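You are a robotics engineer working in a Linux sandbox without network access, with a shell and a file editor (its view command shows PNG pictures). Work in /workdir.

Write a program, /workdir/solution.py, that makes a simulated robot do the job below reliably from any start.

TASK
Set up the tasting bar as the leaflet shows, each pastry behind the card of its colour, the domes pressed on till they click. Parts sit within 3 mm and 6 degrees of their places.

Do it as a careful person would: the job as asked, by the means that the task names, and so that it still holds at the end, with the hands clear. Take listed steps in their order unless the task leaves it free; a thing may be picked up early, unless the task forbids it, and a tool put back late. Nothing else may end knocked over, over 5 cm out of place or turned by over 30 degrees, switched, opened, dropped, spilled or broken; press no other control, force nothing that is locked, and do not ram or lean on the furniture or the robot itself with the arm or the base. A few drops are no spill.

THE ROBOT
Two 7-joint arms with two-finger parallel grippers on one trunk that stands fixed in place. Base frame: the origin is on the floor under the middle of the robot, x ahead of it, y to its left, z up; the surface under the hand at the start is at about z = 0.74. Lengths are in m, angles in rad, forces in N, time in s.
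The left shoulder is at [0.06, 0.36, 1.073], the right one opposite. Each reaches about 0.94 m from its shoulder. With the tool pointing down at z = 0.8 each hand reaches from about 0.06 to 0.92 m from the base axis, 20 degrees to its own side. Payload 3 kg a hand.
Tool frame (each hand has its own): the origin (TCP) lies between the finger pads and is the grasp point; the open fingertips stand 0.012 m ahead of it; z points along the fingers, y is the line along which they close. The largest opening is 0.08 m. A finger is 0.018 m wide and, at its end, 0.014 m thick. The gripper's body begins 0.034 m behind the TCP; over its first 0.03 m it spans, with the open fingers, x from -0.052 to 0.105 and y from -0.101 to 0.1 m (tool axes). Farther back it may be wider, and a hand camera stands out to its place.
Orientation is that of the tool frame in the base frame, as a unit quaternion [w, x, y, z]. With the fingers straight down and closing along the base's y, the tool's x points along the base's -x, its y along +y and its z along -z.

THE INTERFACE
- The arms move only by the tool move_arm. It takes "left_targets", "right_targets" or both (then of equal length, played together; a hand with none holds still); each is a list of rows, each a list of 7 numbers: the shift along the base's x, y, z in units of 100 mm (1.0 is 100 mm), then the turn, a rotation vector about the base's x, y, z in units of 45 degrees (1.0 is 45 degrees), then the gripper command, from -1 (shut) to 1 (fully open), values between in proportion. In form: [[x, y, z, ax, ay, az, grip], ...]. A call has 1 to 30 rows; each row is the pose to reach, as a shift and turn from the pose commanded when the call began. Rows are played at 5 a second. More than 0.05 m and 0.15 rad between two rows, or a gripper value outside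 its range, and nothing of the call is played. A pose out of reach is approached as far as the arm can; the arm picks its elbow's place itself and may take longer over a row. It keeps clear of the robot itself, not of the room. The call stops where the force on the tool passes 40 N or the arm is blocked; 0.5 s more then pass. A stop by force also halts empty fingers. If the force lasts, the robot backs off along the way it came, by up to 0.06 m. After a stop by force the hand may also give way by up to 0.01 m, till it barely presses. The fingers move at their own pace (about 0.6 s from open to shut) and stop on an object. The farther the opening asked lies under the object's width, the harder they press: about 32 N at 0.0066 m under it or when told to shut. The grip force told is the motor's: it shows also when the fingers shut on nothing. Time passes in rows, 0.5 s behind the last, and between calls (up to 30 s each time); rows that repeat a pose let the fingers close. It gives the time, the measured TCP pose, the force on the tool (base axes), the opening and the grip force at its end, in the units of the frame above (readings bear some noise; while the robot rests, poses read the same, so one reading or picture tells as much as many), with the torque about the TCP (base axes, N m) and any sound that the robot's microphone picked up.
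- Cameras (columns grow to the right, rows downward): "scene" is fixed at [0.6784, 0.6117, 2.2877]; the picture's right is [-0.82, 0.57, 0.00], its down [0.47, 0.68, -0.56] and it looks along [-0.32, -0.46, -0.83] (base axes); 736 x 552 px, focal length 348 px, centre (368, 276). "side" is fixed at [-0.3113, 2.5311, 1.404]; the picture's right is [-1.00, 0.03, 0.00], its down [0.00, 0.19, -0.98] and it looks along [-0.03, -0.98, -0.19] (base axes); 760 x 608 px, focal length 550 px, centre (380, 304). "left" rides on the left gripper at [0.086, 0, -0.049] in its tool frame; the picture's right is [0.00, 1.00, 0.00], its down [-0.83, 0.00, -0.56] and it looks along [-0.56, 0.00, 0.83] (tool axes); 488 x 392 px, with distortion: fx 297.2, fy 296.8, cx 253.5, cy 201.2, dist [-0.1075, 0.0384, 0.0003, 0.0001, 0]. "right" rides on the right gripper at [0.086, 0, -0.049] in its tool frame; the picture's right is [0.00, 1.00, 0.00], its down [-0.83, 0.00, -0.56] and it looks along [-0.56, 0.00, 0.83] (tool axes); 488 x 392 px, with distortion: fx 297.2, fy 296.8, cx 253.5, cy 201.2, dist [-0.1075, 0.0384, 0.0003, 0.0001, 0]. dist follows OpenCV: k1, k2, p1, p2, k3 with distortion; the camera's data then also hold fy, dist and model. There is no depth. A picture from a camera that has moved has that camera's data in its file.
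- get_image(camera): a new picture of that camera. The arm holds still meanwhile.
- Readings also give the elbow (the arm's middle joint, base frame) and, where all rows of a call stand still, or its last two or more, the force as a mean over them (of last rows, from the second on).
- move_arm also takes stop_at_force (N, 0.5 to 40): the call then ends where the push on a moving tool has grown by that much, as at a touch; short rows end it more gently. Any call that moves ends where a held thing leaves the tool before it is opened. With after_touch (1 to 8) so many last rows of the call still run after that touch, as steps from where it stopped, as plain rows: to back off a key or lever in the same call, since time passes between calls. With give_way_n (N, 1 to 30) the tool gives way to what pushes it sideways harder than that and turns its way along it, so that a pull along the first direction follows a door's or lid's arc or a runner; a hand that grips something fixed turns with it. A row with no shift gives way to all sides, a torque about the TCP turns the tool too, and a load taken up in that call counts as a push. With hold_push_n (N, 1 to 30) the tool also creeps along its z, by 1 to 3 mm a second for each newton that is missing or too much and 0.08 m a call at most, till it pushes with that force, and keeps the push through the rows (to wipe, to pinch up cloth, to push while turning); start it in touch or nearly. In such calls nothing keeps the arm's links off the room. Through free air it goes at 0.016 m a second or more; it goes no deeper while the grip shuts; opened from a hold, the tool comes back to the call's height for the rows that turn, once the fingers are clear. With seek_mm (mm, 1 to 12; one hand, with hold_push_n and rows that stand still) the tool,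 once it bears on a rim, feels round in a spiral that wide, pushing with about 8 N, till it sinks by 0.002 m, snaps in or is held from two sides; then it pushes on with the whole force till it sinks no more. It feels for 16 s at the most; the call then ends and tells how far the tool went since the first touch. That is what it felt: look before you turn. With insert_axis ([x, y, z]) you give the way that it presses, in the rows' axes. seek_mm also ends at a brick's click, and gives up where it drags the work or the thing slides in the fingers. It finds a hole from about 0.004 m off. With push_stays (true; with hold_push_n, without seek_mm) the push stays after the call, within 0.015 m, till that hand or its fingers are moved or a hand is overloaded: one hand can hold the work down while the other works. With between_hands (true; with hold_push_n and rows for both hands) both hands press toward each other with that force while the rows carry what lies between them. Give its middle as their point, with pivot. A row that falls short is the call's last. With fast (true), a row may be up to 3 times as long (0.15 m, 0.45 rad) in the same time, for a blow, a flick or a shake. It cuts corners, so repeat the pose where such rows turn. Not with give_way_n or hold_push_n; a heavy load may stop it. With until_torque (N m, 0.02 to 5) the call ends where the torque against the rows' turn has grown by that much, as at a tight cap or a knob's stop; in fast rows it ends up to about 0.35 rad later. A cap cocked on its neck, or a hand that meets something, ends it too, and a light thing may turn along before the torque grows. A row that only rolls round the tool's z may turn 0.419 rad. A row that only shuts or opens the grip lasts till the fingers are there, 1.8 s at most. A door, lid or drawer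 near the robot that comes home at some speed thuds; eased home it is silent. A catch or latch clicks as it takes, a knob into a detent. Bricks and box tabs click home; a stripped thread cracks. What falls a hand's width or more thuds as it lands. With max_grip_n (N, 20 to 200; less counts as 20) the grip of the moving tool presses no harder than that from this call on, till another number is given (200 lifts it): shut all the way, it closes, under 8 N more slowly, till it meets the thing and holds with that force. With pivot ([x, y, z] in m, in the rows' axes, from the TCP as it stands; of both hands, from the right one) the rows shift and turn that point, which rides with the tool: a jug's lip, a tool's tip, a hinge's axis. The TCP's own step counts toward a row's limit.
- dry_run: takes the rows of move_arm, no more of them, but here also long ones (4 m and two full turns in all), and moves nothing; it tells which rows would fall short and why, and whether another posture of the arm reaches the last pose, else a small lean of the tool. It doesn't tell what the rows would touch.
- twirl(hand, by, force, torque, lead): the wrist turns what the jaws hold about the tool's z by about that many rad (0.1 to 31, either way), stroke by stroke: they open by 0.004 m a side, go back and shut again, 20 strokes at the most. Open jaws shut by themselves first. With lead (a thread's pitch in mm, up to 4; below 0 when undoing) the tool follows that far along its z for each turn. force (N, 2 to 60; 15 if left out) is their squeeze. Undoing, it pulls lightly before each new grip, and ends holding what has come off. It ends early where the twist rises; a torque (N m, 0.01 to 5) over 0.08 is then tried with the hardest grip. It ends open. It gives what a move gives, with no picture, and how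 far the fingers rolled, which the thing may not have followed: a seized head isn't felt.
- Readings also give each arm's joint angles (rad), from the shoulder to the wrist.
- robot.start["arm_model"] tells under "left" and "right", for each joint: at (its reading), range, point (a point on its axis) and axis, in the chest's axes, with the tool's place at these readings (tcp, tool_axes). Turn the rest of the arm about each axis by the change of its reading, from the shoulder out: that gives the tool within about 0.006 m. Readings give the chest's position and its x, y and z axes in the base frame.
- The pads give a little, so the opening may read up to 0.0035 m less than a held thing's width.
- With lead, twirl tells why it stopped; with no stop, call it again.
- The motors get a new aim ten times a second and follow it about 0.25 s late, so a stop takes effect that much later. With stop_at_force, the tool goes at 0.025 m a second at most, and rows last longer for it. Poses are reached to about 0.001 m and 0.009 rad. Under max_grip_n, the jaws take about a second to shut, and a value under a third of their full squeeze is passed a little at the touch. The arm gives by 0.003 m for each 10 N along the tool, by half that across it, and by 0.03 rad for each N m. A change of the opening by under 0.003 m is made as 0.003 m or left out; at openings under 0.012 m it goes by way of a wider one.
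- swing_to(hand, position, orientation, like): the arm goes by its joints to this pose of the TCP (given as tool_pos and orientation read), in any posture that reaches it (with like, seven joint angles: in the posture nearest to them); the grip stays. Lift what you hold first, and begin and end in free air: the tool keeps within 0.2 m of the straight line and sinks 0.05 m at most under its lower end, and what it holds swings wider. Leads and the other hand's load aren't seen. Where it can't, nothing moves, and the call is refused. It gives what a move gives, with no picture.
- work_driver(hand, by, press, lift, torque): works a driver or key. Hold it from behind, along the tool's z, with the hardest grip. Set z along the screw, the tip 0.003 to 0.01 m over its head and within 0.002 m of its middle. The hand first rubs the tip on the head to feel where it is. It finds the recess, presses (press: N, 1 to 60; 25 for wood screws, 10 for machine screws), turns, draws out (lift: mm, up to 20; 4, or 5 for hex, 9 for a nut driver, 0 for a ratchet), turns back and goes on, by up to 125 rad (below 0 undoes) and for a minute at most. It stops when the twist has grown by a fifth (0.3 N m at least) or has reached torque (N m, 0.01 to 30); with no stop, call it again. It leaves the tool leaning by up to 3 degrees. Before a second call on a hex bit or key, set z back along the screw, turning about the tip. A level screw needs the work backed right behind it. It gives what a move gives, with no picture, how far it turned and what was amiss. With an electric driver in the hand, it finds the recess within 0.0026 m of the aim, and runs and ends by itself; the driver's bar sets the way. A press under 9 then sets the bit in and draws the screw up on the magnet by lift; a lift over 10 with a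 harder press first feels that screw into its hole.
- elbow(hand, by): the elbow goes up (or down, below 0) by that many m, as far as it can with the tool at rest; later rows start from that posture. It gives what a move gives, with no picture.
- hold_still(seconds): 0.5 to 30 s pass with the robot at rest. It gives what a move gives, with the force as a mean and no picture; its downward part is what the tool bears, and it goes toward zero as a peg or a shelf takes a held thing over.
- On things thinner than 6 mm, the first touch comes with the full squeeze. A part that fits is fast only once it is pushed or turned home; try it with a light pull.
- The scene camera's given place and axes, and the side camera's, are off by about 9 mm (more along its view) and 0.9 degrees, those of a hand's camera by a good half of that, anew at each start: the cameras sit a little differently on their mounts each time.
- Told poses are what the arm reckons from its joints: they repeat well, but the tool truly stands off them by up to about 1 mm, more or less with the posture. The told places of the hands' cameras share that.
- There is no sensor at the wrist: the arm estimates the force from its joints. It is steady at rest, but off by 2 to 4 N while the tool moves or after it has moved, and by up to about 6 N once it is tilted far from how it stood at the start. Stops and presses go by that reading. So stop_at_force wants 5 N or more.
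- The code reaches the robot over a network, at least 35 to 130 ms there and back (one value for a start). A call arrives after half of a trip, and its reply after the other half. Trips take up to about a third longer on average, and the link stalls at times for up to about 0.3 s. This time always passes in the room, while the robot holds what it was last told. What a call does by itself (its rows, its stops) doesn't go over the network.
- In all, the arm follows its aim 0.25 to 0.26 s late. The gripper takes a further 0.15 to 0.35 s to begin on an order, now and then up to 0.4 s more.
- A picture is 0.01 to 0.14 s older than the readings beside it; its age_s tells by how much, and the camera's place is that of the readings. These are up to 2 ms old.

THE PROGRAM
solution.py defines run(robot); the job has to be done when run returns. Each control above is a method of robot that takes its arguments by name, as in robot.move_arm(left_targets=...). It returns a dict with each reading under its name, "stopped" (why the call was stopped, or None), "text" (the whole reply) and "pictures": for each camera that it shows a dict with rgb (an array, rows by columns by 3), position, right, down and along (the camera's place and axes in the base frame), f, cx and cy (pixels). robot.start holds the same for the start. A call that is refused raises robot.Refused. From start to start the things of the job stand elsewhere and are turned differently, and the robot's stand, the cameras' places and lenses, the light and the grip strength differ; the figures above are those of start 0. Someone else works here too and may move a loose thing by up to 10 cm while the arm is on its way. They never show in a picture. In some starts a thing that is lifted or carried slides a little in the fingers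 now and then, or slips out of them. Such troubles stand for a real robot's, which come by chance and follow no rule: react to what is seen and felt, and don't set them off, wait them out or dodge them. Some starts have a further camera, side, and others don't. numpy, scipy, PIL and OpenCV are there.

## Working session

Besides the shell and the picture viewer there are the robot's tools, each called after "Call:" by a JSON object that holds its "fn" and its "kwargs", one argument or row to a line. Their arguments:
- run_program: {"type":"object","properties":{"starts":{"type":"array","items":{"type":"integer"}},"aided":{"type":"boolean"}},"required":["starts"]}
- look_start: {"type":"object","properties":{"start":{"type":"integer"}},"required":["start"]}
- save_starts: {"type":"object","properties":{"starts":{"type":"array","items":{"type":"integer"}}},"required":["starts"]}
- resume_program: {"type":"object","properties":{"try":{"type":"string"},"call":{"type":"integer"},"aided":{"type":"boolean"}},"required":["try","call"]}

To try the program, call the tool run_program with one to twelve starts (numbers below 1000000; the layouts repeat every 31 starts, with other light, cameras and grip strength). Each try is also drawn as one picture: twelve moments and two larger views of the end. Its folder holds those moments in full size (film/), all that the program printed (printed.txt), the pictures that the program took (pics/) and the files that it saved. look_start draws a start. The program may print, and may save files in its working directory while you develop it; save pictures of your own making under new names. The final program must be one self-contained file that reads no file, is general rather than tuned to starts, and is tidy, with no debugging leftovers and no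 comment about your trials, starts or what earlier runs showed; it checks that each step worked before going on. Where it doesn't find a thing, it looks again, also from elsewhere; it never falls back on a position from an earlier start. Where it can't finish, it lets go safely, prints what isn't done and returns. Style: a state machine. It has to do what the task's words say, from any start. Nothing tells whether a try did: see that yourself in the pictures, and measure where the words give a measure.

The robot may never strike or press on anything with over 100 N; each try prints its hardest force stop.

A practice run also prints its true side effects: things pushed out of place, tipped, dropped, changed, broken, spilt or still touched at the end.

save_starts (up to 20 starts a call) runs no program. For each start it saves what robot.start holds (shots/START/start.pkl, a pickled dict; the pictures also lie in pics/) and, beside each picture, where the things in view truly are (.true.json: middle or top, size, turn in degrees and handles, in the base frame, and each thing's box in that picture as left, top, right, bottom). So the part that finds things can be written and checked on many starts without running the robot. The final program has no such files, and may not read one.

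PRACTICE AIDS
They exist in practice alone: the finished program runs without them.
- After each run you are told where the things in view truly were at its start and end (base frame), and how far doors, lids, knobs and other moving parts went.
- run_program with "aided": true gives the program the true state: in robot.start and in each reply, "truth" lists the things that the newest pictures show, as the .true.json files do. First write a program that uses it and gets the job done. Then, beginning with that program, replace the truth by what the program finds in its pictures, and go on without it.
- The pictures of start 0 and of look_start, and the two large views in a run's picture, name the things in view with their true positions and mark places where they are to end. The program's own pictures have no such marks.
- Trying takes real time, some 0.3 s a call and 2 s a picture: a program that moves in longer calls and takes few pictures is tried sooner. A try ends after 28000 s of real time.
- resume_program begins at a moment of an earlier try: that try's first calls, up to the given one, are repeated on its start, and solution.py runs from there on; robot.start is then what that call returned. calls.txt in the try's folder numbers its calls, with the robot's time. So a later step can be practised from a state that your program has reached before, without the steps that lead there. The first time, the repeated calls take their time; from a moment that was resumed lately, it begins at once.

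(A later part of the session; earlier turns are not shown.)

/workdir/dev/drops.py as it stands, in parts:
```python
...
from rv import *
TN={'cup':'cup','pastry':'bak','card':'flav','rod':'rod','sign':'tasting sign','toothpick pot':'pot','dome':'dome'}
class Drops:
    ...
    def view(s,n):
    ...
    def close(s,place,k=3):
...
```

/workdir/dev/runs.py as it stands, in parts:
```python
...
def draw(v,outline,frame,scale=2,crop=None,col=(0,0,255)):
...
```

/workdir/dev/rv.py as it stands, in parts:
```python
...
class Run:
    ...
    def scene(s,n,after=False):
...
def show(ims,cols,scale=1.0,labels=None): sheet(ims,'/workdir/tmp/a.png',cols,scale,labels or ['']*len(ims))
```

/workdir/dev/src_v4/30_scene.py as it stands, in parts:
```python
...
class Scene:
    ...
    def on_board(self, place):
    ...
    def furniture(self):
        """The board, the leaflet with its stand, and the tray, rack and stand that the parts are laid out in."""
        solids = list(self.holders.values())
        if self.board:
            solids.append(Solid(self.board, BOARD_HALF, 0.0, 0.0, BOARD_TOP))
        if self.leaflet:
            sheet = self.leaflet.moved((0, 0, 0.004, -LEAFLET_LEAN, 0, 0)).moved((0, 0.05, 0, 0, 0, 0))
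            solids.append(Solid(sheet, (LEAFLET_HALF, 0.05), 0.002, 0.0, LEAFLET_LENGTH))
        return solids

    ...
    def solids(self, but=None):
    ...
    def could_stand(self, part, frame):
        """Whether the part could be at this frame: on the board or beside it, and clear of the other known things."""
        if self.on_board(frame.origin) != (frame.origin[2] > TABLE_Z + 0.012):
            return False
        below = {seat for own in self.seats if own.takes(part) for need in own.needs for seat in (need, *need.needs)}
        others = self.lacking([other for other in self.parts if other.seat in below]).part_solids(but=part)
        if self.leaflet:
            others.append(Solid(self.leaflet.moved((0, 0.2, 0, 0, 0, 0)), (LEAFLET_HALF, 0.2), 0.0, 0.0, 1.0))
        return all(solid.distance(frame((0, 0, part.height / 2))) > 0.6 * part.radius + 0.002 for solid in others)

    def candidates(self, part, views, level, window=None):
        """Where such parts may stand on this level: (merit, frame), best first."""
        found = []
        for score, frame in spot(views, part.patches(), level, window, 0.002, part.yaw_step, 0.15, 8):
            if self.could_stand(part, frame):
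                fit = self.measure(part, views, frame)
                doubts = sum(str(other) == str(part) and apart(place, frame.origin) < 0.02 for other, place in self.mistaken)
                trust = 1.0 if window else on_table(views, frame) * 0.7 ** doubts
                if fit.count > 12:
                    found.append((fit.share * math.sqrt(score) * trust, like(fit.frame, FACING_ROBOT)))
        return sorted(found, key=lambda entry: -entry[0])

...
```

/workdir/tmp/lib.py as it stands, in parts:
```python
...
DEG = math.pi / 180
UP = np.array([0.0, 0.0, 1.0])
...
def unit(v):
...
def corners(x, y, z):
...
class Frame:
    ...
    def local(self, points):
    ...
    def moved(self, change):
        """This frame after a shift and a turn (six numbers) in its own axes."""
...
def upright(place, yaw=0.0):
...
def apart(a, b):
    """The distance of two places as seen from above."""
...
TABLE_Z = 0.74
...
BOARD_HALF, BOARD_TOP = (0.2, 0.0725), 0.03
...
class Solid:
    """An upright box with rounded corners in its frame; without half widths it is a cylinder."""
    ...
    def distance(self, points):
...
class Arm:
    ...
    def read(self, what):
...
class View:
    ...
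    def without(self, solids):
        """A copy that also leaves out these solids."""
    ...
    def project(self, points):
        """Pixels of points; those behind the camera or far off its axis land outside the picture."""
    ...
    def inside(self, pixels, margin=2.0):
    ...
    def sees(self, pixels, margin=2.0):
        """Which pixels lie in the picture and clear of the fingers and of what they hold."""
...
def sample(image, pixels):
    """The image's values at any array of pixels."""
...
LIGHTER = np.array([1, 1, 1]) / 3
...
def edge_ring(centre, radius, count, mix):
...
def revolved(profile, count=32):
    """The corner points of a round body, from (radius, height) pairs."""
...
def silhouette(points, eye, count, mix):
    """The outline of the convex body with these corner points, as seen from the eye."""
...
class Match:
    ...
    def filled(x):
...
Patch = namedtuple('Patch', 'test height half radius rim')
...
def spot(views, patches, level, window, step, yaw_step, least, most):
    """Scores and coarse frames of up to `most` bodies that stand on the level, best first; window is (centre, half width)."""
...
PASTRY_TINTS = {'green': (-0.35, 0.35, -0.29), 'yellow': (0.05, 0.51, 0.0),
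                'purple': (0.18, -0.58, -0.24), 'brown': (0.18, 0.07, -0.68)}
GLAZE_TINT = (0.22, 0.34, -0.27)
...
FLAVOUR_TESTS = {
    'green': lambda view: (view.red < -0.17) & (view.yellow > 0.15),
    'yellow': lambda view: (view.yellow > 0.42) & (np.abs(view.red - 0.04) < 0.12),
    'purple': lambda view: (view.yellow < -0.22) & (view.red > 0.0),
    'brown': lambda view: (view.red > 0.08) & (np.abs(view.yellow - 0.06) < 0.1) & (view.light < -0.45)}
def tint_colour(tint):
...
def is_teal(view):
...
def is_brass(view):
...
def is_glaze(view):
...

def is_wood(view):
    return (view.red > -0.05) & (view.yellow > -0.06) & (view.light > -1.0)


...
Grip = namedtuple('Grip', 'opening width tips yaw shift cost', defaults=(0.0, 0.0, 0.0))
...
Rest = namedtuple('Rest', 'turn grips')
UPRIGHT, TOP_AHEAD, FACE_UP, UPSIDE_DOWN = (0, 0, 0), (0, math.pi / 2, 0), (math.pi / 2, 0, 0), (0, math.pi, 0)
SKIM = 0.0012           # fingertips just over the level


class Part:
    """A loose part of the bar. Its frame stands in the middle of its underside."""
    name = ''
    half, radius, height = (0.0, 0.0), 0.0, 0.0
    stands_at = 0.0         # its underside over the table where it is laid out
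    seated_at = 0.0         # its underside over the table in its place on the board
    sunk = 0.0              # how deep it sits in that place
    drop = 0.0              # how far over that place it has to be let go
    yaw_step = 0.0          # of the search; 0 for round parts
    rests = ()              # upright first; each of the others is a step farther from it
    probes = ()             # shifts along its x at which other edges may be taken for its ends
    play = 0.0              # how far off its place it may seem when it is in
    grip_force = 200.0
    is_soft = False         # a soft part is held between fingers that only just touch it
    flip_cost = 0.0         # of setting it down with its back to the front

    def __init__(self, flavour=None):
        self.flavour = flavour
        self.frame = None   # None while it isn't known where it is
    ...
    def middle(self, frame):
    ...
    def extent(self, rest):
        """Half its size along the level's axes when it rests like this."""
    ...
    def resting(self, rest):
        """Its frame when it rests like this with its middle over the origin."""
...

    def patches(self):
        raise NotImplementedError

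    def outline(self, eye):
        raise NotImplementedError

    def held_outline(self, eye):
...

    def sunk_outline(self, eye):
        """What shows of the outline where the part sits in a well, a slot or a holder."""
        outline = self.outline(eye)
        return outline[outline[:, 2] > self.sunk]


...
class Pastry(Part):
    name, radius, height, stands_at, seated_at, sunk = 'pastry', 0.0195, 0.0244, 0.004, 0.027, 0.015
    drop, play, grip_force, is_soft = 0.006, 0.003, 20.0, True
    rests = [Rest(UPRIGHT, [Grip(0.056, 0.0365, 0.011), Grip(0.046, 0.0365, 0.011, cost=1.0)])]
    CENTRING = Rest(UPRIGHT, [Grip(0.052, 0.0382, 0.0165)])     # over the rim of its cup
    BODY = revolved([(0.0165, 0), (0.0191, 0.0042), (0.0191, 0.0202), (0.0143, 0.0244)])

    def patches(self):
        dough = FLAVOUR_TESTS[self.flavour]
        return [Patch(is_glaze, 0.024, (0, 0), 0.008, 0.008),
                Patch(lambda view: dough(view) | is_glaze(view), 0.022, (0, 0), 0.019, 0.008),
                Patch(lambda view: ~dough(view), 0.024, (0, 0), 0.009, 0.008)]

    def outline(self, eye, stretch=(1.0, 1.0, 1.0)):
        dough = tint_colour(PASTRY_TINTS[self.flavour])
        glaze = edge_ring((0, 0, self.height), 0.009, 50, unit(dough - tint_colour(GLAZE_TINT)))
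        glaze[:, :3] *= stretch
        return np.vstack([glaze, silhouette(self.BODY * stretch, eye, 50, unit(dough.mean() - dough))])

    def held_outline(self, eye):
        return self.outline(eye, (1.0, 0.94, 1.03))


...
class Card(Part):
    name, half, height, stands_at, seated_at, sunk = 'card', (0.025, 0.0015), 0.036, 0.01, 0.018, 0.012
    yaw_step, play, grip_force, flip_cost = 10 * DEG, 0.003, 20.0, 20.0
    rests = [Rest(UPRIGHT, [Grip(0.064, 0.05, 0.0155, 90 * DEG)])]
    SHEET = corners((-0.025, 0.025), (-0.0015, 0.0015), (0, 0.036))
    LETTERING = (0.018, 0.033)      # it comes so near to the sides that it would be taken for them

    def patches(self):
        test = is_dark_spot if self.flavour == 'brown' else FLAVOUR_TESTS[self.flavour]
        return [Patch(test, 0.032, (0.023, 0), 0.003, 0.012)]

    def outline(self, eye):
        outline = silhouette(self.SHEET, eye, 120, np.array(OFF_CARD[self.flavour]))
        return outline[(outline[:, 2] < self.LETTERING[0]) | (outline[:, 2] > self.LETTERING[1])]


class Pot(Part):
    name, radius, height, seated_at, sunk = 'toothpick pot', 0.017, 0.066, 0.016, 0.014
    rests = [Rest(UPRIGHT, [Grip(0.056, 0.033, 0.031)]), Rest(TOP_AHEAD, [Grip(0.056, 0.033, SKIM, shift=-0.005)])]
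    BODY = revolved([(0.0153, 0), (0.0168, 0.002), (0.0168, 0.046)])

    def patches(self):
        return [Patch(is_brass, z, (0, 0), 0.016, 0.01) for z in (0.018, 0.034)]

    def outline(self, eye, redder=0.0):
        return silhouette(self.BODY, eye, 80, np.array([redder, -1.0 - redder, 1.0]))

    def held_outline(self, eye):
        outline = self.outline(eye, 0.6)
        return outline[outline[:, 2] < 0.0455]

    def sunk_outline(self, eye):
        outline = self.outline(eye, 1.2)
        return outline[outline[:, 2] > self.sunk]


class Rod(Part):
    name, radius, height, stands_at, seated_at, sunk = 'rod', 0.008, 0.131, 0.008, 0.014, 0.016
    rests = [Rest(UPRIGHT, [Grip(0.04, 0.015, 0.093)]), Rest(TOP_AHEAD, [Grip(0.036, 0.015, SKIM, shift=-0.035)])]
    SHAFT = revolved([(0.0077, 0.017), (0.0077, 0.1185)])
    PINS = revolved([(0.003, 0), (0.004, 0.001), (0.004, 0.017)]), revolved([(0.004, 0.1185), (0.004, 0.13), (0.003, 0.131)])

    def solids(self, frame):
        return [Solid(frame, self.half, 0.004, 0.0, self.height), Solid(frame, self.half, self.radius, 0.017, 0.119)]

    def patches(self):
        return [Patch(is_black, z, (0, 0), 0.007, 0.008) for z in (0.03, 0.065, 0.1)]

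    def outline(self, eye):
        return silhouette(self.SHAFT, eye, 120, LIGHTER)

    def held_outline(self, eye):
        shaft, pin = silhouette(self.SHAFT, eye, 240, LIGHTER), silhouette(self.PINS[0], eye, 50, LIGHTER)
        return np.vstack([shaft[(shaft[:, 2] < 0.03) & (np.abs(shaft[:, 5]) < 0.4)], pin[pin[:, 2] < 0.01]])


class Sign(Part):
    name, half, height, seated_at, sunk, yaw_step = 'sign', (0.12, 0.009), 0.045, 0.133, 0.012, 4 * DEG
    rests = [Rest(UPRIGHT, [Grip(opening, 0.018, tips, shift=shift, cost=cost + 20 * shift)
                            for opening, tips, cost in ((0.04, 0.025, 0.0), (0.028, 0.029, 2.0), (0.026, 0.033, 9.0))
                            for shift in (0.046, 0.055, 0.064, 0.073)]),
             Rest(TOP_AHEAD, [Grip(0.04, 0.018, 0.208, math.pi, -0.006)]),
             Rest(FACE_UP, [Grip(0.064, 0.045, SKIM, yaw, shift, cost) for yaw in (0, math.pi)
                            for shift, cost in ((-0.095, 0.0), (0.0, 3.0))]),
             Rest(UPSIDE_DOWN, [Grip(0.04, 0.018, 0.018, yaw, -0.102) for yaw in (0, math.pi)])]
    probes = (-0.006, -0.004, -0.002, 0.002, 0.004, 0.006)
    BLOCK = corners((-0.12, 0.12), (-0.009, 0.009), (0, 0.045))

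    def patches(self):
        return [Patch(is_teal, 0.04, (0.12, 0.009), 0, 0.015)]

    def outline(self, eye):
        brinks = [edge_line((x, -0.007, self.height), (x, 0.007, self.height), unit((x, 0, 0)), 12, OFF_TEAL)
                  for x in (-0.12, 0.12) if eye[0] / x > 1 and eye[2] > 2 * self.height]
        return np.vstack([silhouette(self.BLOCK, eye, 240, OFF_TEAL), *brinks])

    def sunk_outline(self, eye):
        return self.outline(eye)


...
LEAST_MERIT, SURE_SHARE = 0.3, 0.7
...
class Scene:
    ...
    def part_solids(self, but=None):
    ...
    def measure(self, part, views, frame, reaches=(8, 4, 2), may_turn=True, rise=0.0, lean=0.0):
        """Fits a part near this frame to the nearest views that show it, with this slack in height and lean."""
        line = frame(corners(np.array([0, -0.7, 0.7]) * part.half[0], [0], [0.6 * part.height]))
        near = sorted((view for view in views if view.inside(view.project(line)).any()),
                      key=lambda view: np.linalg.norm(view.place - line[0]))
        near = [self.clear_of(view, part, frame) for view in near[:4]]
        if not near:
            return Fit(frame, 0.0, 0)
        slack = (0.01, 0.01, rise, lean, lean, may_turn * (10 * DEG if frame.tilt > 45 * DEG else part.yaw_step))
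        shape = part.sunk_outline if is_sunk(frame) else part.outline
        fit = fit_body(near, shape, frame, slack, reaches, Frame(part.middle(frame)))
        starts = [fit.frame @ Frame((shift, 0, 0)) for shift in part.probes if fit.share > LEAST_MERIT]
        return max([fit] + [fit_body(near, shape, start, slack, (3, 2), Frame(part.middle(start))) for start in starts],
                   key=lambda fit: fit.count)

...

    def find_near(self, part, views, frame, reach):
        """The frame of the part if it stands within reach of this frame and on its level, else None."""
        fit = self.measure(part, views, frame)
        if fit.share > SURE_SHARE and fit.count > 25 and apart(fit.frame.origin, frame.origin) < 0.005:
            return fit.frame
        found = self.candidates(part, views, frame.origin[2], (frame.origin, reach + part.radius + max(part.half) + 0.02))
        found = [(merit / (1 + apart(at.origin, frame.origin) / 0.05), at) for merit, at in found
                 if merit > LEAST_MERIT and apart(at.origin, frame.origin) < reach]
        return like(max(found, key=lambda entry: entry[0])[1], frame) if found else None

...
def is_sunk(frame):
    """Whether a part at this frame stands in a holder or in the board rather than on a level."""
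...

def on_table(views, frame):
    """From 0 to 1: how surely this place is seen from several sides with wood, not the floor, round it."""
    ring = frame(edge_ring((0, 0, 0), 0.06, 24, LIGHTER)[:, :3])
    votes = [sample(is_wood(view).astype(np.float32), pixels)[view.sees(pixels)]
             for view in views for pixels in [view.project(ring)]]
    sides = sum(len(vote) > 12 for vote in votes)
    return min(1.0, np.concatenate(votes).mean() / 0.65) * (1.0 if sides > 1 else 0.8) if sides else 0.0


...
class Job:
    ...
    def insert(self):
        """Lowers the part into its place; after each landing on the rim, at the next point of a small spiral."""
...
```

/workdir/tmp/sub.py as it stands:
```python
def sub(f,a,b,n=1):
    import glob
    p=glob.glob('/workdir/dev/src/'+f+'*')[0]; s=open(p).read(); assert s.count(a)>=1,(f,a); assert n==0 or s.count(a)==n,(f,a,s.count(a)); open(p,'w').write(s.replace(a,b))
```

View /workdir/tmp/a.png

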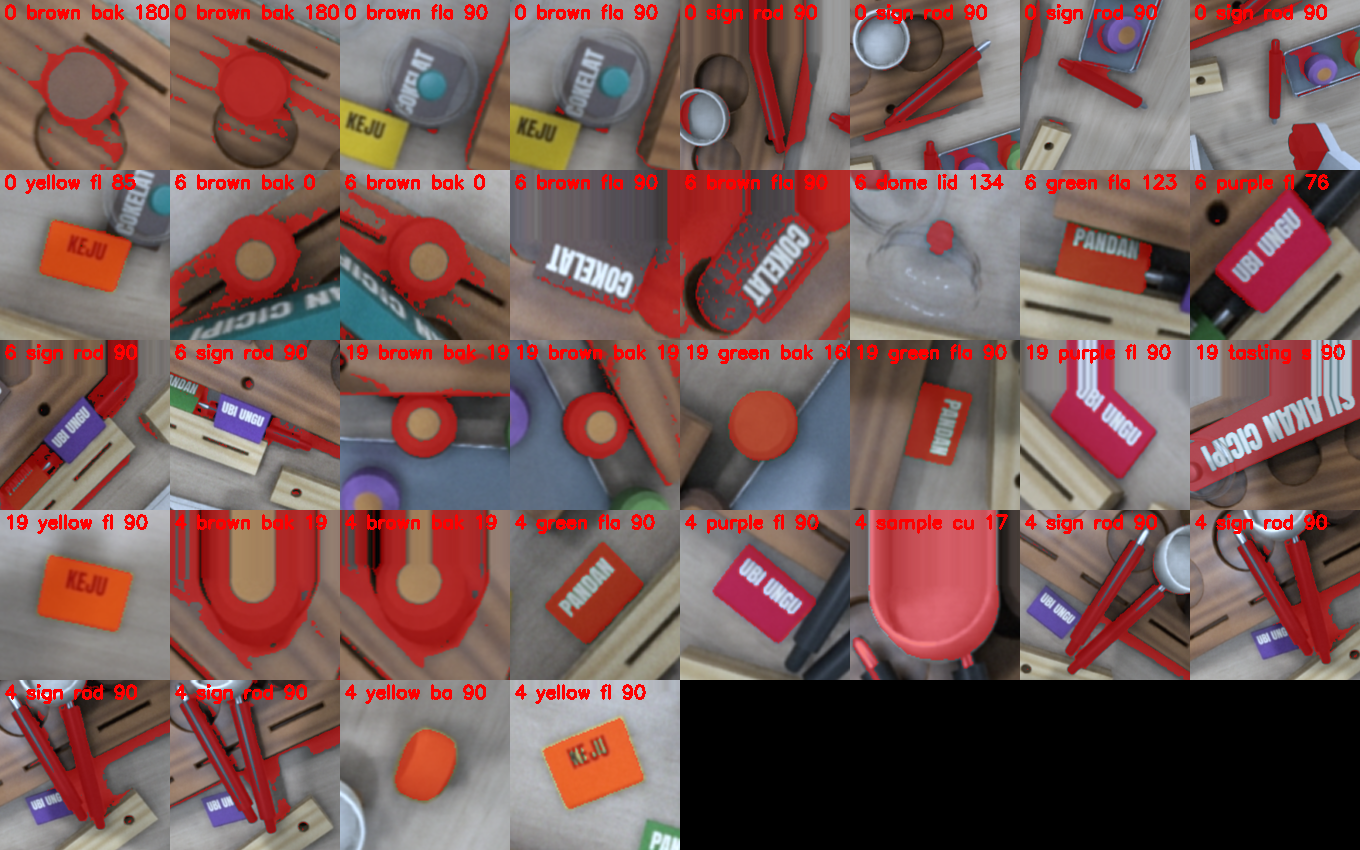

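```bash
cd /workdir; cat > tmp/e1.py <<'EOF'
import sys; sys.path.insert(0,'/workdir/tmp')
from sub import sub
sub('25','''def is_wood(view):''','''def is_lying_brown(view):
    return (view.red - view.yellow > 0.04) & (np.abs(view.red + view.yellow - 0.08) < 0.16) & (view.light < -0.3)


def is_lying_black(view):
    return (view.light < -0.45) & (view.red < -0.07) & (view.yellow < -0.08)


def is_busy(view):
    return np.abs(view.light - cv2.blur(view.light, (13, 13))) > 0.1


def is_wood(view):''')
sub('25','''SKIM = 0.0012           # fingertips just over the level
''','''SKIM = 0.0012           # fingertips just over the level

# A mark tells a part's top from its bottom: points that pass a colour test, and the way they face, if only one.
Mark = namedtuple('Mark', 'test points normal', defaults=[(0, 0, 0)])
''')
sub('25','''    probes = ()  ''','''    mark = None
    probes = ()  ''')
sub('25','''    def patches(self):
        raise NotImplementedError
''','''    def turned_over(self, frame):
        return frame.moved((0, 0, self.height, 0, math.pi, 0))

    def has_colour(self, view):
        return self.patches()[0].test(view)

    def footprint(self, rest):
        x, y, z = self.extent(rest)
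        radius = self.radius * (rest.turn != TOP_AHEAD)
        return Patch(self.has_colour, z, (x - radius, y - radius), radius, 0.01)

    def patches(self):
        """What shows of it from above when it stands upright."""
        raise NotImplementedError
''')
sub('25','''    def sunk_outline(self, eye):
        """What shows''','''    def lying_outline(self, eye):
        return self.outline(eye)

    def sunk_outline(self, eye):
        """What shows''')
# pastry
sub('25','''    rests = [Rest(UPRIGHT, [Grip(0.056, 0.0365, 0.011), Grip(0.046, 0.0365, 0.011, cost=1.0)])]
''','''    rests = [Rest(UPRIGHT, [Grip(0.056, 0.0365, 0.011), Grip(0.046, 0.0365, 0.011, cost=1.0)]),
             Rest(TOP_AHEAD, [Grip(0.054, 0.0365, 0.004, shift=-0.008)]),
             Rest(UPSIDE_DOWN, [Grip(0.054, 0.0365, 0.003)])]
    mark = Mark(is_glaze, revolved([(0.005, height)], 8), UP)
''')
sub('25','''    def outline(self, eye, stretch=(1.0, 1.0, 1.0)):
        dough = tint_colour(PASTRY_TINTS[self.flavour])
        glaze = edge_ring((0, 0, self.height), 0.009, 50, unit(dough - tint_colour(GLAZE_TINT)))
        glaze[:, :3] *= stretch
        return np.vstack([glaze, silhouette(self.BODY * stretch, eye, 50, unit(dough.mean() - dough))])
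''','''    def has_colour(self, view):
        return FLAVOUR_TESTS[self.flavour](view) | is_glaze(view) & (cv2.blur(1.0 * FLAVOUR_TESTS[self.flavour](view), (35, 35)) > 0.3)

    def outline(self, eye, stretch=(1.0, 1.0, 1.0)):
        dough = tint_colour(PASTRY_TINTS[self.flavour])
        glaze = edge_ring((0, 0, self.height), 0.009, 50, unit(dough - tint_colour(GLAZE_TINT)))
        glaze[:, :3] *= stretch
        body = silhouette(self.BODY * stretch, eye, 50, unit(dough.mean() - dough))
        return np.vstack([glaze, body]) if unit(eye - self.height * UP)[2] > 0.2 else body
''')
# card
sub('25','''    rests = [Rest(UPRIGHT, [Grip(0.064, 0.05, 0.0155, 90 * DEG)])]
''','''    rests = [Rest(UPRIGHT, [Grip(0.064, 0.05, 0.0155, 90 * DEG)]),
             Rest(FACE_UP, [Grip(0.062, 0.05, SKIM, -90 * DEG, -0.014), Grip(0.062, 0.05, SKIM, -90 * DEG, 0.0, 1.0),
                            Grip(0.062, 0.05, SKIM, 90 * DEG, 0.0, 1.0), Grip(0.048, 0.036, SKIM, 0.0, 0.0, 2.0),
                            Grip(0.048, 0.036, SKIM, math.pi, 0.0, 2.0)])]
    mark = Mark(is_busy, corners(np.linspace(-0.012, 0.012, 12), [0], (0.024, 0.026, 0.028)))
''')
sub('25','''    def outline(self, eye):
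        outline = silhouette(self.SHEET''','''    def has_colour(self, view):
        test = is_lying_brown if self.flavour == 'brown' else FLAVOUR_TESTS[self.flavour]
        return cv2.morphologyEx(test(view).astype(np.uint8), cv2.MORPH_CLOSE, np.ones((7, 7))) > 0

    def outline(self, eye):
        outline = silhouette(self.SHEET''')
# pot
sub('25','''    rests = [Rest(UPRIGHT, [Grip(0.056, 0.033, 0.031)]), Rest(TOP_AHEAD, [Grip(0.056, 0.033, SKIM, shift=-0.005)])]
''','''    rests = [Rest(UPRIGHT, [Grip(0.056, 0.033, 0.031)]), Rest(TOP_AHEAD, [Grip(0.056, 0.033, SKIM, shift=-0.005)])]
    mark = Mark(lambda view: is_brass(view) & ~is_busy(view), revolved([(0.008, 0.006)], 8))
''')
# rod
sub('25','''    SHAFT = revolved''','''    mark = Mark(lambda view: view.light > -0.5, corners([0], [0], np.linspace(0.122, 0.134, 8)))
    SHAFT = revolved''')
sub('25','''    def outline(self, eye):
        return silhouette(self.SHAFT, eye, 120, LIGHTER)
''','''    def has_colour(self, view):
        return is_lying_black(view)

    def outline(self, eye):
        return silhouette(self.SHAFT, eye, 120, LIGHTER)

    def lying_outline(self, eye):
        pin = silhouette(self.PINS[0], eye, 40, LIGHTER)
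        return np.vstack([self.outline(eye), pin[pin[:, 2] < 0.012]])
''')
# sign
sub('25','''    probes = (-0.006''','''    mark = Mark(is_busy, corners((-0.102, -0.1, -0.098, 0.098, 0.1, 0.102), [0], [0]), -UP)
    probes = (-0.006''')
sub('25','''        return [Patch(is_teal, 0.04, (0.12, 0.009), 0, 0.015)]
''','''        return [Patch(is_teal, 0.04, (0.12, 0.009), 0, 0.015)]

    def has_colour(self, view):
        return cv2.morphologyEx(is_teal(view).astype(np.uint8), cv2.MORPH_CLOSE, np.ones((9, 9))) > 0
''')
sub('30','''        shape = part.sunk_outline if is_sunk(frame) else part.outline
''','''        shape = part.sunk_outline if is_sunk(frame) else part.lying_outline if frame.tilt > 45 * DEG else part.outline
''')
sub('30','''    def find_near(self''','''    def measure_fallen(self, part, views, frame):
        """Fits a part that rests about at this frame, flat or else leaning on something, and tells its top from its bottom."""
        def best_fit(start):
            flat = self.measure(part, views, start, (12, 6, 3, 2))
            free = self.measure(part, views, start, (16, 12, 8, 4, 2), rise=0.01, lean=15 * DEG)
            return free if free.share > flat.share + 0.1 else flat

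        fit = best_fit(frame)
        if part.mark and fit.share > LEAST_MERIT:
            other = part.turned_over(fit.frame)
            if mark_evidence(views, part.mark, other) > mark_evidence(views, part.mark, fit.frame):
                return best_fit(other)
        return fit

    def fallen_candidates(self, part, views):
        """Where such parts may lie or lean: (merit, frame)."""
        found, bare = [], [view.without(self.part_solids()) for view in views]
        for rest, height in itertools.product(part.rests, (0.0, BOARD_TOP)):
            yaw_step = part.yaw_step or (rest.turn == TOP_AHEAD) * 6 * DEG
            for score, place in spot(bare, [part.footprint(rest)], TABLE_Z + height, None, 0.003, yaw_step, 0.25, 4):
                fit = self.measure_fallen(part, views, place @ part.resting(rest))
                found.append((score, fit))
        return found

    def find_near(self''')
sub('30','''def on_table(views''','''def mark_evidence(views, mark, frame):
    """How clearly the views show the mark of a part at this frame; below zero if they show that it isn't there."""
    evidence = 0.0
    for view in views:
        eye, pixels = frame.local(view.place), view.project(frame(mark.points))
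        if view.sees(pixels).all() and (not np.any(mark.normal) or unit(eye) @ mark.normal > 0.25):
            evidence += (sample(mark.test(view).astype(np.float32), pixels).mean() - 0.3) / (eye @ eye)
    return evidence


def on_table(views''')
EOF
python3 tmp/e1.py
cat > dev/t_fallen.py <<'EOF'
import sys,time; sys.path.insert(0,"/workdir/dev")
from drops import *
def mk(t):
    k=next(c for c in (Cup,Pastry,Card,Rod,Sign,Pot,Dome) if TN[c.name] in t['name']); return k,(t['name'].split()[0] if k in(Pastry,Card) else None)
def setup(D,t):
    "scene knowing everything that was not dropped; views: last survey round + close looks"
    R=D.R; sc=R.scene(D.n0,True); k,fl=mk(t); part=next(p for p in sc.parts if isinstance(p,k) and p.flavour==fl and not p.frame)
    ns=[n for n in D.ns if n<=D.nsurvey][:12]+D.close(t['centre'],3)
    return sc,part,ns
if __name__=='__main__':
  for run in sys.argv[2:]:
    D=Drops(run)
    for t in D.cases:
        if t['tilt']<3 or sys.argv[1]!='all' and sys.argv[1] not in t['name']: continue
        sc,part,ns=setup(D,t); t0=time.time(); views=[D.view(n) for n in ns]
        f=sorted(sc.fallen_candidates(part,views),key=lambda e:-e[1].share*e[0]**.5)
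        print(run[9:],part,t['tilt'],'%.0fs'%(time.time()-t0),' | '.join('%.2f %.2f %d t%.0f d%.0f z%.0f'%(s,x.share,x.count,x.frame.tilt/DEG,apart(part.middle(x.frame),t['centre'])*1e3,(part.middle(x.frame)[2]-t['centre'][2])*1e3) for s,x in f[:4]),flush=True)
EOF
(python3 dev/t_fallen.py all 027_start0 027_start6 > tmp/o1 2>&1 & python3 dev/t_fallen.py all 027_start19 027_start4 > tmp/o2 2>&1; wait); cat tmp/o1 tmp/o2
```

```text
Traceback (most recent call last):
  File "/workdir/dev/t_fallen.py", line 15, in <module>
    sc,part,ns=setup(D,t); t0=time.time(); views=[D.view(n) for n in ns]
               ~~~~~^^^^^
  File "/workdir/dev/t_fallen.py", line 7, in setup
    R=D.R; sc=R.scene(D.n0,True); k,fl=mk(t); part=next(p for p in sc.parts if isinstance(p,k) and p.flavour==fl and not p.frame)
              ~~~~~~~^^^^^^^^^^^
  File "/workdir/dev/rv.py", line 27, in scene
    x=s.state(n) if after else s.before(n); sc=Scene(); F=lambda f:f and Frame(*f); sc.board=F(x['board']); sc.leaflet=F(x['leaflet'])
      ~~~~~~~^^^
  File "/workdir/dev/rv.py", line 24, in state
    def state(s,n): return next(x for x in s.S if x['n0']<n<=x['n1'])
                           ~~~~^^^^^^^^^^^^^^^^^^^^^^^^^^^^^^^^^^^^^^
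StopIteration
Traceback (most recent call last):
  File "/workdir/dev/t_fallen.py", line 15, in <module>
    sc,part,ns=setup(D,t); t0=time.time(); views=[D.view(n) for n in ns]
               ~~~~~^^^^^
  File "/workdir/dev/t_fallen.py", line 7, in setup
    R=D.R; sc=R.scene(D.n0,True); k,fl=mk(t); part=next(p for p in sc.parts if isinstance(p,k) and p.flavour==fl and not p.frame)
              ~~~~~~~^^^^^^^^^^^
  File "/workdir/dev/rv.py", line 27, in scene
    x=s.state(n) if after else s.before(n); sc=Scene(); F=lambda f:f and Frame(*f); sc.board=F(x['board']); sc.leaflet=F(x['leaflet'])
      ~~~~~~~^^^
  File "/workdir/dev/rv.py", line 24, in state
    def state(s,n): return next(x for x in s.S if x['n0']<n<=x['n1'])
                           ~~~~^^^^^^^^^^^^^^^^^^^^^^^^^^^^^^^^^^^^^^
StopIteration
```

```bash
cd /workdir; python3 - <<'EOF'
s=open('dev/t_fallen.py').read()
s=s.replace("R=D.R; sc=R.scene(D.n0,True); k,fl=mk(t); part=next(p for p in sc.parts if isinstance(p,k) and p.flavour==fl and not p.frame)",
"""R=D.R; sc=R.scene(D.nsurvey,True); k,fl=mk(t)
    for p in sc.parts:
        if p.frame and not any(TN[p.name] in u['name'] and (p.flavour or '') in u['name'] and u['tilt']<3 and apart(u['centre'],p.frame.origin)<.008 for u in D.seen.values()) and (p.name not in('dome','toothpick pot') or apart(t['centre'],p.frame.origin)<.04): p.frame=None
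    part=next((p for p in sc.parts if isinstance(p,k) and p.flavour==fl and not p.frame),None) or k(fl)""")
open('dev/t_fallen.py','w').write(s)
EOF
(python3 dev/t_fallen.py all 027_start0 027_start6 > tmp/o1 2>&1 & python3 dev/t_fallen.py all 027_start19 027_start4 > tmp/o2 2>&1; wait); cat tmp/o1 tmp/o2
```

```text
0 brown pastry 180 5s 0.36 0.45 89 t170 d468 z-13 | 0.50 0.35 53 t78 d84 z-23 | 0.36 0.29 55 t83 d92 z-26 | 0.35 0.28 104 t61 d173 z-36
0 brown card 90 4s 0.55 0.66 300 t150 d185 z29 | 0.54 0.65 221 t50 d240 z19 | 0.59 0.59 216 t172 d206 z29 | 0.43 0.64 239 t78 d213 z33
0 rod 90 3s 0.66 0.88 485 t90 d2 z0 | 0.63 0.74 107 t176 d555 z101 | 0.62 0.72 412 t90 d130 z-30 | 0.58 0.59 85 t172 d871 z18
0 rod 90 3s 0.66 0.89 486 t90 d139 z30 | 0.63 0.74 107 t176 d664 z131 | 0.61 0.70 403 t90 d10 z0 | 0.58 0.59 85 t172 d898 z48
0 yellow card 85 4s 0.83 0.94 373 t90 d1 z-2 | 0.67 0.94 377 t86 d1 z-0 | 0.29 0.94 374 t87 d1 z-0 | 0.31 0.77 327 t168 d90 z30
6 brown card 90 4s 0.47 0.77 310 t165 d224 z2 | 0.43 0.80 324 t164 d222 z6 | 0.37 0.70 306 t45 d339 z-21 | 0.49 0.55 234 t68 d364 z-23
6 dome 134 1s 0.37 0.94 133 t0 d124 z2 | 0.46 0.38 30 t0 d639 z2 | 0.46 0.32 71 t76 d448 z26 | 0.46 0.21 28 t0 d699 z2
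6 green card 123 4s 0.62 0.75 306 t56 d1 z19 | 0.59 0.75 307 t56 d1 z19 | 0.56 0.62 264 t160 d8 z-6 | 0.41 0.62 265 t160 d8 z-5
6 purple card 76 3s 0.74 1.00 403 t73 d0 z0 | 0.53 0.69 296 t160 d10 z-20 | 0.58 0.51 232 t180 d16 z-9 | 0.63 0.39 174 t0 d16 z21
6 rod 90 3s 0.64 0.77 110 t176 d634 z119 | 0.59 0.78 112 t175 d638 z104 | 0.47 0.65 58 t90 d678 z30 | 0.66 0.54 78 t90 d852 z30
19 brown pastry 19 4s 0.74 0.87 347 t20 d1 z2 | 0.74 0.86 345 t20 d1 z2 | 0.70 0.86 345 t20 d1 z2 | 0.63 0.46 91 t90 d2 z3
19 green pastry 160 4s 0.84 0.97 194 t171 d1 z1 | 0.84 0.96 192 t171 d1 z1 | 0.79 0.98 196 t169 d0 z2 | 0.79 0.96 193 t171 d1 z2
19 green card 90 4s 0.68 0.87 349 t106 d2 z-1 | 0.54 0.88 351 t106 d2 z-1 | 0.55 0.76 353 t167 d18 z-11 | 0.41 0.76 354 t168 d18 z-9
19 purple card 90 3s 0.73 0.99 383 t90 d1 z0 | 0.53 1.00 386 t87 d1 z1 | 0.43 0.68 287 t22 d11 z-6 | 0.33 0.75 324 t7 d171 z39
19 sign 90 10s 0.54 0.95 649 t90 d1 z0 | 0.52 0.72 489 t56 d1 z4 | 0.29 0.96 656 t91 d0 z-0 | 0.52 0.50 321 t28 d5 z19
19 yellow card 90 4s 0.89 1.00 333 t90 d1 z0 | 0.68 1.00 334 t90 d1 z-0 | 0.48 0.60 229 t5 d16 z4 | 0.42 0.62 220 t159 d10 z-14
4 brown pastry 19 4s 0.38 0.38 35 t90 d415 z-19 | 0.53 0.23 62 t71 d87 z-6 | 0.56 0.18 71 t0 d64 z-26 | 0.53 0.16 63 t0 d68 z4
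4 green card 90 3s 0.68 0.98 391 t90 d0 z0 | 0.54 0.98 392 t87 d0 z1 | 0.48 0.67 307 t4 d15 z-6 | 0.39 0.71 305 t161 d11 z-17
4 purple card 90 3s 0.68 0.86 342 t90 d0 z0 | 0.55 0.88 353 t85 d0 z1 | 0.30 0.83 305 t9 d269 z34 | 0.57 0.57 255 t163 d14 z-2
4 cup 17 1s 0.74 0.89 280 t18 d1 z1 | 0.44 0.89 281 t18 d1 z1 | 0.43 0.62 50 t60 d750 z-34 | 0.43 0.53 92 t32 d609 z-11
4 rod 90 3s 0.67 0.84 113 t177 d663 z107 | 0.63 0.85 114 t176 d665 z105 | 0.62 0.86 497 t90 d33 z0 | 0.53 0.75 109 t99 d686 z65
4 rod 90 3s 0.63 0.88 508 t90 d1 z0 | 0.67 0.84 113 t177 d646 z107 | 0.63 0.85 114 t176 d647 z105 | 0.53 0.75 109 t99 d718 z65
4 yellow pastry 90 5s 0.83 0.93 185 t90 d0 z-1 | 0.64 0.95 190 t86 d0 z0 | 0.62 0.95 190 t86 d0 z0 | 0.78 0.75 150 t113 d0 z-0
4 yellow card 90 4s 0.90 1.00 325 t90 d0 z0 | 0.61 1.00 325 t90 d0 z0 | 0.44 0.59 252 t3 d15 z-2 | 0.38 0.58 233 t165 d138 z-14
```

```bash
cd /workdir; cat > tmp/br.py <<'EOF'
import sys; sys.path.insert(0,"/workdir/dev")
from drops import *
D=Drops('027_start6'); t=next(t for t in D.cases if 'brown fl' in t['name']); c=np.array(t['centre'])
ims=[]
for n in [n for n in D.ns if D.view(n).sees(D.view(n).project(c[None]))[0]]:
    v=D.view(n); o=[]
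    for d in (-.012,.012,.03,-.03):
        p=v.project(c+corners([d],np.linspace(-.02,.02,9),[.001]))
        o.append('%.2f %.2f %.2f'%tuple(np.median(sample(a,p)) for a in (v.red,v.yellow,v.light)))
    print(n,'%.2f'%np.linalg.norm(v.place-c),' | '.join(o))
    im=bgr(v); im2=im.copy(); m=Card('brown').has_colour(v); im2[m]=im2[m]//2+np.array([0,0,127],np.uint8); q=tuple(map(float,v.project(c)))
    ims+=[cv2.resize(cv2.getRectSubPix(i,(120,120),q),(170,170)) for i in (im,im2)]
show(ims[:24],8)
EOF
python3 tmp/br.py | head -14
```

```text
264 0.48 0.14 -0.03 -0.76 | -0.03 -0.06 0.13 | 0.23 0.15 -0.44 | -0.15 0.01 -0.38
267 0.56 -0.66 -0.10 -0.39 | -0.01 -0.03 0.01 | 0.25 0.21 -0.55 | -0.83 -0.08 -0.56
270 0.47 0.15 -0.00 -0.80 | -0.01 -0.03 0.06 | 0.25 0.20 -0.49 | 0.15 0.14 -0.58
274 0.34 0.13 -0.01 -0.76 | -0.04 -0.05 0.21 | 0.24 0.17 -0.45 | -0.67 -0.11 -0.27
287 0.58 0.25 0.10 -1.08 | -0.00 -0.03 -0.03 | 0.26 0.26 -0.57 | 0.19 0.21 -0.76
290 0.47 0.20 0.06 -1.02 | -0.02 -0.05 0.04 | 0.25 0.19 -0.58 | 0.19 0.21 -0.68
293 0.42 0.09 -0.05 -0.75 | -0.04 -0.05 0.09 | 0.19 0.10 -0.46 | 0.12 0.06 -0.49
296 0.49 -0.22 -0.04 -0.80 | -0.02 -0.05 0.02 | 0.26 0.20 -0.60 | -0.81 -0.11 -0.48
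299 0.32 0.08 -0.05 -0.72 | -0.03 -0.04 -0.01 | 0.16 0.06 -0.39 | 0.13 0.09 -0.55
303 0.37 0.16 0.00 -0.94 | -0.02 -0.05 0.03 | 0.24 0.19 -0.55 | -0.74 -0.11 -0.39
336 0.37 0.16 0.02 -1.03 | 0.01 -0.03 -0.29 | 0.16 0.07 -0.48 | 0.20 0.23 -1.24
339 0.35 0.09 -0.05 -0.71 | -0.04 -0.05 0.13 | 0.18 0.08 -0.39 | 0.12 0.10 -0.54
342 0.41 0.19 0.04 -1.03 | -0.03 -0.04 0.05 | 0.25 0.23 -0.63 | -0.53 -0.04 -0.81
345 0.27 0.07 -0.06 -0.62 | -0.05 -0.07 0.25 | 0.18 0.08 -0.35 | 0.12 0.06 -0.46
```

View /workdir/tmp/a.png

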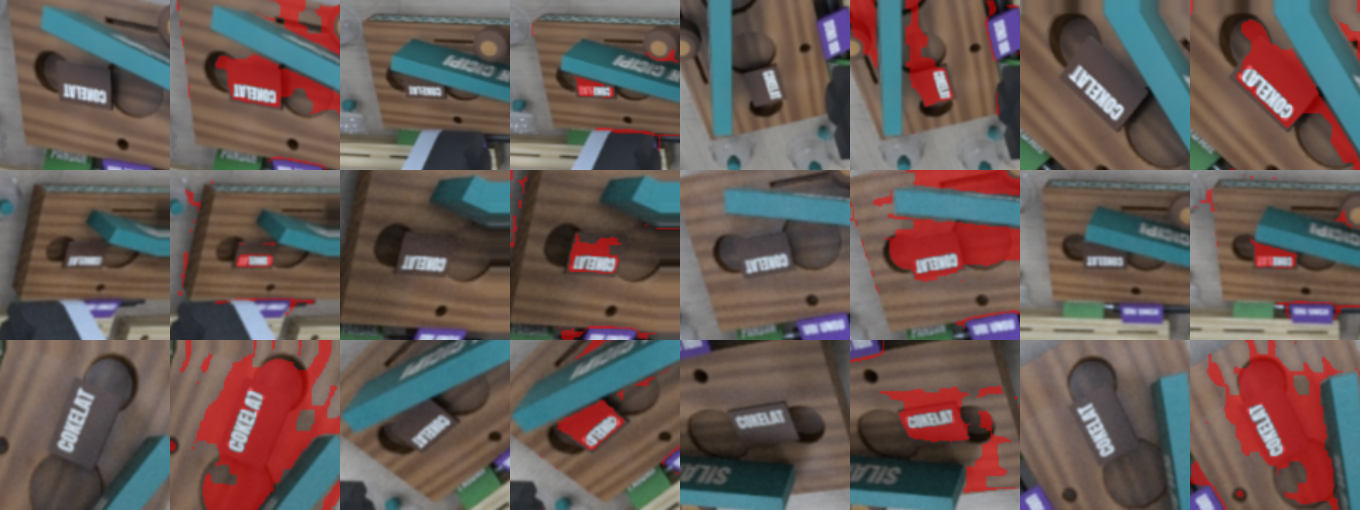

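```bash
cd /workdir; cat > tmp/e2.py <<'EOF'
import sys; sys.path.insert(0,'/workdir/tmp')
from sub import sub
sub('25','''    return (view.red - view.yellow > 0.04) & (np.abs(view.red + view.yellow - 0.08) < 0.16) & (view.light < -0.3)''',
'''    return (view.red - view.yellow > 0.11) & (np.abs(view.yellow) < 0.12) & (view.light < -0.4)''')
sub('25','''def is_busy(view):''','''def closed(mask):
    """The mask with gaps like those of lettering filled."""
    return cv2.morphologyEx(mask.astype(np.uint8), cv2.MORPH_CLOSE, np.ones((11, 11))) > 0


def is_busy(view):''')
sub('25','''        test = is_lying_brown if self.flavour == 'brown' else FLAVOUR_TESTS[self.flavour]
        return cv2.morphologyEx(test(view).astype(np.uint8), cv2.MORPH_CLOSE, np.ones((7, 7))) > 0
''','''        return closed((is_lying_brown if self.flavour == 'brown' else FLAVOUR_TESTS[self.flavour])(view))
''')
sub('25','''cv2.morphologyEx(is_teal(view).astype(np.uint8), cv2.MORPH_CLOSE, np.ones((9, 9))) > 0''','closed(is_teal(view))')
s=open('/workdir/dev/src/30_scene.py').read()
a=s.index('    def measure_fallen'); b=s.index('    def find_near')
s=s[:a]+'''    def measure_fallen(self, part, views, frame):
        """Fits a part that rests about at this frame, flat or else leaning on something, and tells its top from its bottom."""
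        def best_fit(start):
            flat = self.measure(part, views, start, (12, 6, 3, 2))
            free = self.measure(part, views, start, (16, 12, 8, 4, 2), rise=0.01, lean=15 * DEG)
            return free if free.share > flat.share + 0.08 else flat

        if not self.on_board(part.middle(frame)):
            views = [view.without(self.furniture()[:1]) for view in views]
        fit = best_fit(frame)
        if part.mark and fit.share > LEAST_MERIT:
            other = part.turned_over(fit.frame)
            if mark_evidence(views, part.mark, other) > mark_evidence(views, part.mark, fit.frame):
                return best_fit(other)
        return fit

    def fallen_candidates(self, part, views):
        """Where such parts may lie or lean: (merit, frame)."""
        found, bare = [], [view.without(self.part_solids()) for view in views]
        for rest, height in itertools.product(part.rests, (0.0, BOARD_TOP)):
            yaw_step = part.yaw_step or (rest.turn == TOP_AHEAD) * 6 * DEG
            for _, place in spot(bare, [part.footprint(rest)], TABLE_Z + height, None, 0.003, yaw_step, 0.25, 4):
                fit = self.measure_fallen(part, views, place @ part.resting(rest))
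                lowest = min(solid.bounds[0][2] for solid in part.solids(fit.frame)) - TABLE_Z
                if fit.share > 0.6 and -0.006 < lowest < part.seated_at + BOARD_TOP and self.could_stand(part, fit.frame):
                    found.append((fit.share * colour_fill(bare, part, fit.frame) ** 2 * self.trust(part, views, fit.frame), fit.frame,fit))
        return found

    def trust(self, part, views, frame):
        """From 0 to 1: how little speaks against a part at this frame, far from where it was known to be."""
        place = part.middle(frame)
        doubts = sum(str(other) == str(part) and apart(old, place) < 0.02 for other, old in self.mistaken)
        return on_table(views, upright((*place[:2], TABLE_Z))) * 0.7 ** doubts

'''+s[b:]
s=s.replace('''                doubts = sum(str(other) == str(part) and apart(place, frame.origin) < 0.02 for other, place in self.mistaken)
                trust = 1.0 if window else on_table(views, frame) * 0.7 ** doubts
                if fit.count > 12:
''','''                if fit.count > 12:
                    trust = 1.0 if window else self.trust(part, views, frame)
''')
s=s.replace('''        solids = list(self.holders.values())
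        if self.board:
            solids.append(Solid(self.board, BOARD_HALF, 0.0, 0.0, BOARD_TOP))
''','''        solids = [Solid(self.board, BOARD_HALF, 0.0, 0.0, BOARD_TOP), *self.holders.values()] if self.board else []
''')
s=s.replace('''        """Whether the part could be at this frame: on the board or beside it, and clear of the other known things."""
        if self.on_board(frame.origin) != (frame.origin[2] > TABLE_Z + 0.012):
            return False
''','''        """Whether the part could be at this frame: not inside the board, and clear of the other known things."""
        if self.on_board(part.middle(frame)) and part.middle(frame)[2] < TABLE_Z + BOARD_TOP:
            return False
''')
s=s.replace("solid.distance(frame((0, 0, part.height / 2))) > 0.6 * part.radius + 0.002","solid.distance(part.middle(frame)) > 0.6 * part.radius + 0.002")
s=s.replace('''            if self.could_stand(part, frame):
                fit = self.measure(part, views, frame)''','''            if self.could_stand(part, frame) and (window or self.on_board(frame.origin) == (level > TABLE_Z + 0.012)):
                fit = self.measure(part, views, frame)''')
s=s.replace('''def mark_evidence(''','''def colour_fill(views, part, frame):
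    """The share of a part at this frame that has its colour, in the second worst of the nearest views; 0 if seen only once."""
    points = part.solids(frame)[-1].hull
    points = np.vstack([points.mean(axis=0) + scale * (points - points.mean(axis=0)) for scale in (0.3, 0.6, 0.8)])
    fills = []
    for view in sorted(views, key=lambda view: np.linalg.norm(view.place - frame.origin)):
        pixels = view.project(points)
        if len(fills) < 5 and view.sees(pixels).mean() > 0.4:
            fills.append(sample(part.has_colour(view).astype(np.float32), pixels[view.sees(pixels)]).mean())
    return sorted(fills)[1] if len(fills) > 1 else 0.0


def mark_evidence(''')
open('/workdir/dev/src/30_scene.py','w').write(s)
s=open('/workdir/dev/t_fallen.py').read()
s=s.replace("key=lambda e:-e[1].share*e[0]**.5","key=lambda e:-e[0]").replace("for s,x in f[:4]","for s,_,x in f[:4]")
open('/workdir/dev/t_fallen.py','w').write(s)
EOF
python3 tmp/e2.py
(python3 dev/t_fallen.py all 027_start0 027_start6 > tmp/o1 2>&1 & python3 dev/t_fallen.py all 027_start19 027_start4 > tmp/o2 2>&1; wait); cat tmp/o1 tmp/o2
```

```text
0 brown pastry 180 5s 
0 brown card 90 5s 0.00 0.69 299 t170 d241 z39
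0 rod 90 3s 0.74 0.88 485 t90 d2 z0 | 0.39 0.72 412 t90 d130 z-30
0 rod 90 3s 0.70 0.89 486 t90 d139 z30 | 0.38 0.70 403 t90 d10 z0
0 yellow card 85 4s 0.94 0.94 377 t86 d1 z-0 | 0.94 0.94 373 t90 d1 z-2 | 0.94 0.94 374 t87 d1 z-0
6 brown card 90 4s 0.03 0.64 274 t156 d295 z6
6 dome 134 1s 
6 green card 123 4s 0.25 1.00 247 t125 d0 z1
6 purple card 76 3s 0.84 1.00 241 t71 d0 z1 | 0.65 0.71 270 t46 d4 z8 | 0.22 0.90 144 t4 d14 z-13
6 rod 90 3s 0.00 0.65 58 t90 d678 z30
19 brown pastry 19 5s 0.67 0.96 345 t20 d0 z2 | 0.66 0.96 345 t20 d0 z2 | 0.66 0.96 345 t20 d0 z2 | 0.65 0.96 345 t20 d0 z2
19 green pastry 160 4s 0.80 0.98 196 t169 d0 z2 | 0.79 0.97 194 t171 d1 z1 | 0.79 0.96 193 t171 d1 z2 | 0.79 0.96 192 t171 d1 z1
19 green card 90 4s 0.51 1.00 228 t90 d0 z0 | 0.50 1.00 228 t90 d0 z1 | 0.00 0.62 93 t141 d363 z17
19 purple card 90 3s 1.00 1.00 386 t87 d1 z1 | 0.99 0.99 383 t90 d1 z0 | 0.22 0.74 298 t11 d4 z19 | 0.00 0.71 170 t100 d229 z5
19 sign 90 10s 0.34 0.96 656 t91 d0 z-0 | 0.34 0.95 649 t90 d1 z0 | 0.26 0.72 489 t56 d1 z4 | 0.22 0.61 268 t90 d123 z0
19 yellow card 90 4s 1.00 1.00 334 t90 d1 z-0 | 1.00 1.00 333 t90 d1 z0 | 0.00 0.63 259 t162 d124 z57
4 brown pastry 19 4s 
4 green card 90 3s 0.55 0.98 392 t87 d0 z1 | 0.55 0.98 391 t90 d0 z0
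4 purple card 90 3s 0.60 0.90 328 t90 d0 z0 | 0.58 0.91 339 t85 d1 z1
4 cup 17 1s 0.88 0.89 281 t18 d1 z1 | 0.87 0.89 280 t18 d1 z1
4 rod 90 3s 0.63 0.89 295 t90 d33 z0 | 0.00 0.69 83 t0 d721 z27
4 rod 90 3s 0.57 0.91 298 t90 d1 z0
4 yellow pastry 90 5s 0.82 0.95 191 t86 d0 z0 | 0.81 0.95 190 t86 d0 z0 | 0.78 0.93 185 t90 d0 z-1 | 0.63 0.75 150 t113 d0 z-0
4 yellow card 90 4s 1.00 1.00 325 t90 d0 z0 | 1.00 1.00 325 t90 d0 z0
```

```bash
cd /workdir; cat > tmp/dbg.py <<'EOF'
import sys; sys.path.insert(0,"/workdir/dev")
from t_fallen import *
ims=[];lab=[]
for run,name,k in [('027_start0','rod',1),('027_start6','brown fl',0),('027_start4','brown bak',0)]:
    D=Drops(run); t=[t for t in D.cases if name in t['name']][k]; sc,part,ns=setup(D,t); views=[D.view(n) for n in ns]
    bare=[v.without(sc.part_solids()) for v in views]; rest=part.rests[t['tilt']>45]
    lev=.74+.03*(t['centre'][2]>.768)
    f=spot(bare,[part.footprint(rest)],lev,None,.003,6*DEG,.1,12); f=[(i,s,p) for i,(s,p) in enumerate(f) if apart(p.origin,t['centre'])<.03]
    print(run,name,[(i,round(s,2),round(apart(p.origin,t['centre'])*1e3)) for i,s,p in f])
    if not f: continue
    fit=sc.measure_fallen(part,views,f[0][2]@part.resting(rest)); print(fit.share,fit.count,colour_fill(bare,part,fit.frame),sc.could_stand(part,fit.frame),fit.frame.tilt/DEG)
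    for v in sorted([v for v in views if v.inside(v.project(np.array([t['centre']]))).all()],key=lambda v:np.linalg.norm(v.place-t['centre']))[:4]:
        im=draw(v,part.lying_outline(fit.frame.local(v.place)),fit.frame,2); c=tuple(map(float,2*v.project(np.array(t['centre']))))
        ims.append(cv2.getRectSubPix(im,(330,330),c))
show(ims,4)
EOF
python3 tmp/dbg.py
```

```text
027_start0 rod [(0, np.float64(0.61), 4)]
0.6984402079722704 403 0.7383491 True 90.0
027_start6 brown fl [(1, np.float64(0.39), 17), (11, np.float64(0.32), 15)]
0.2912912912912913 97 0.48535156 True 50.86094279193686
027_start4 brown bak [(1, np.float64(0.43), 6)]
0.16489361702127658 62 0.9292399 True 0.0
```

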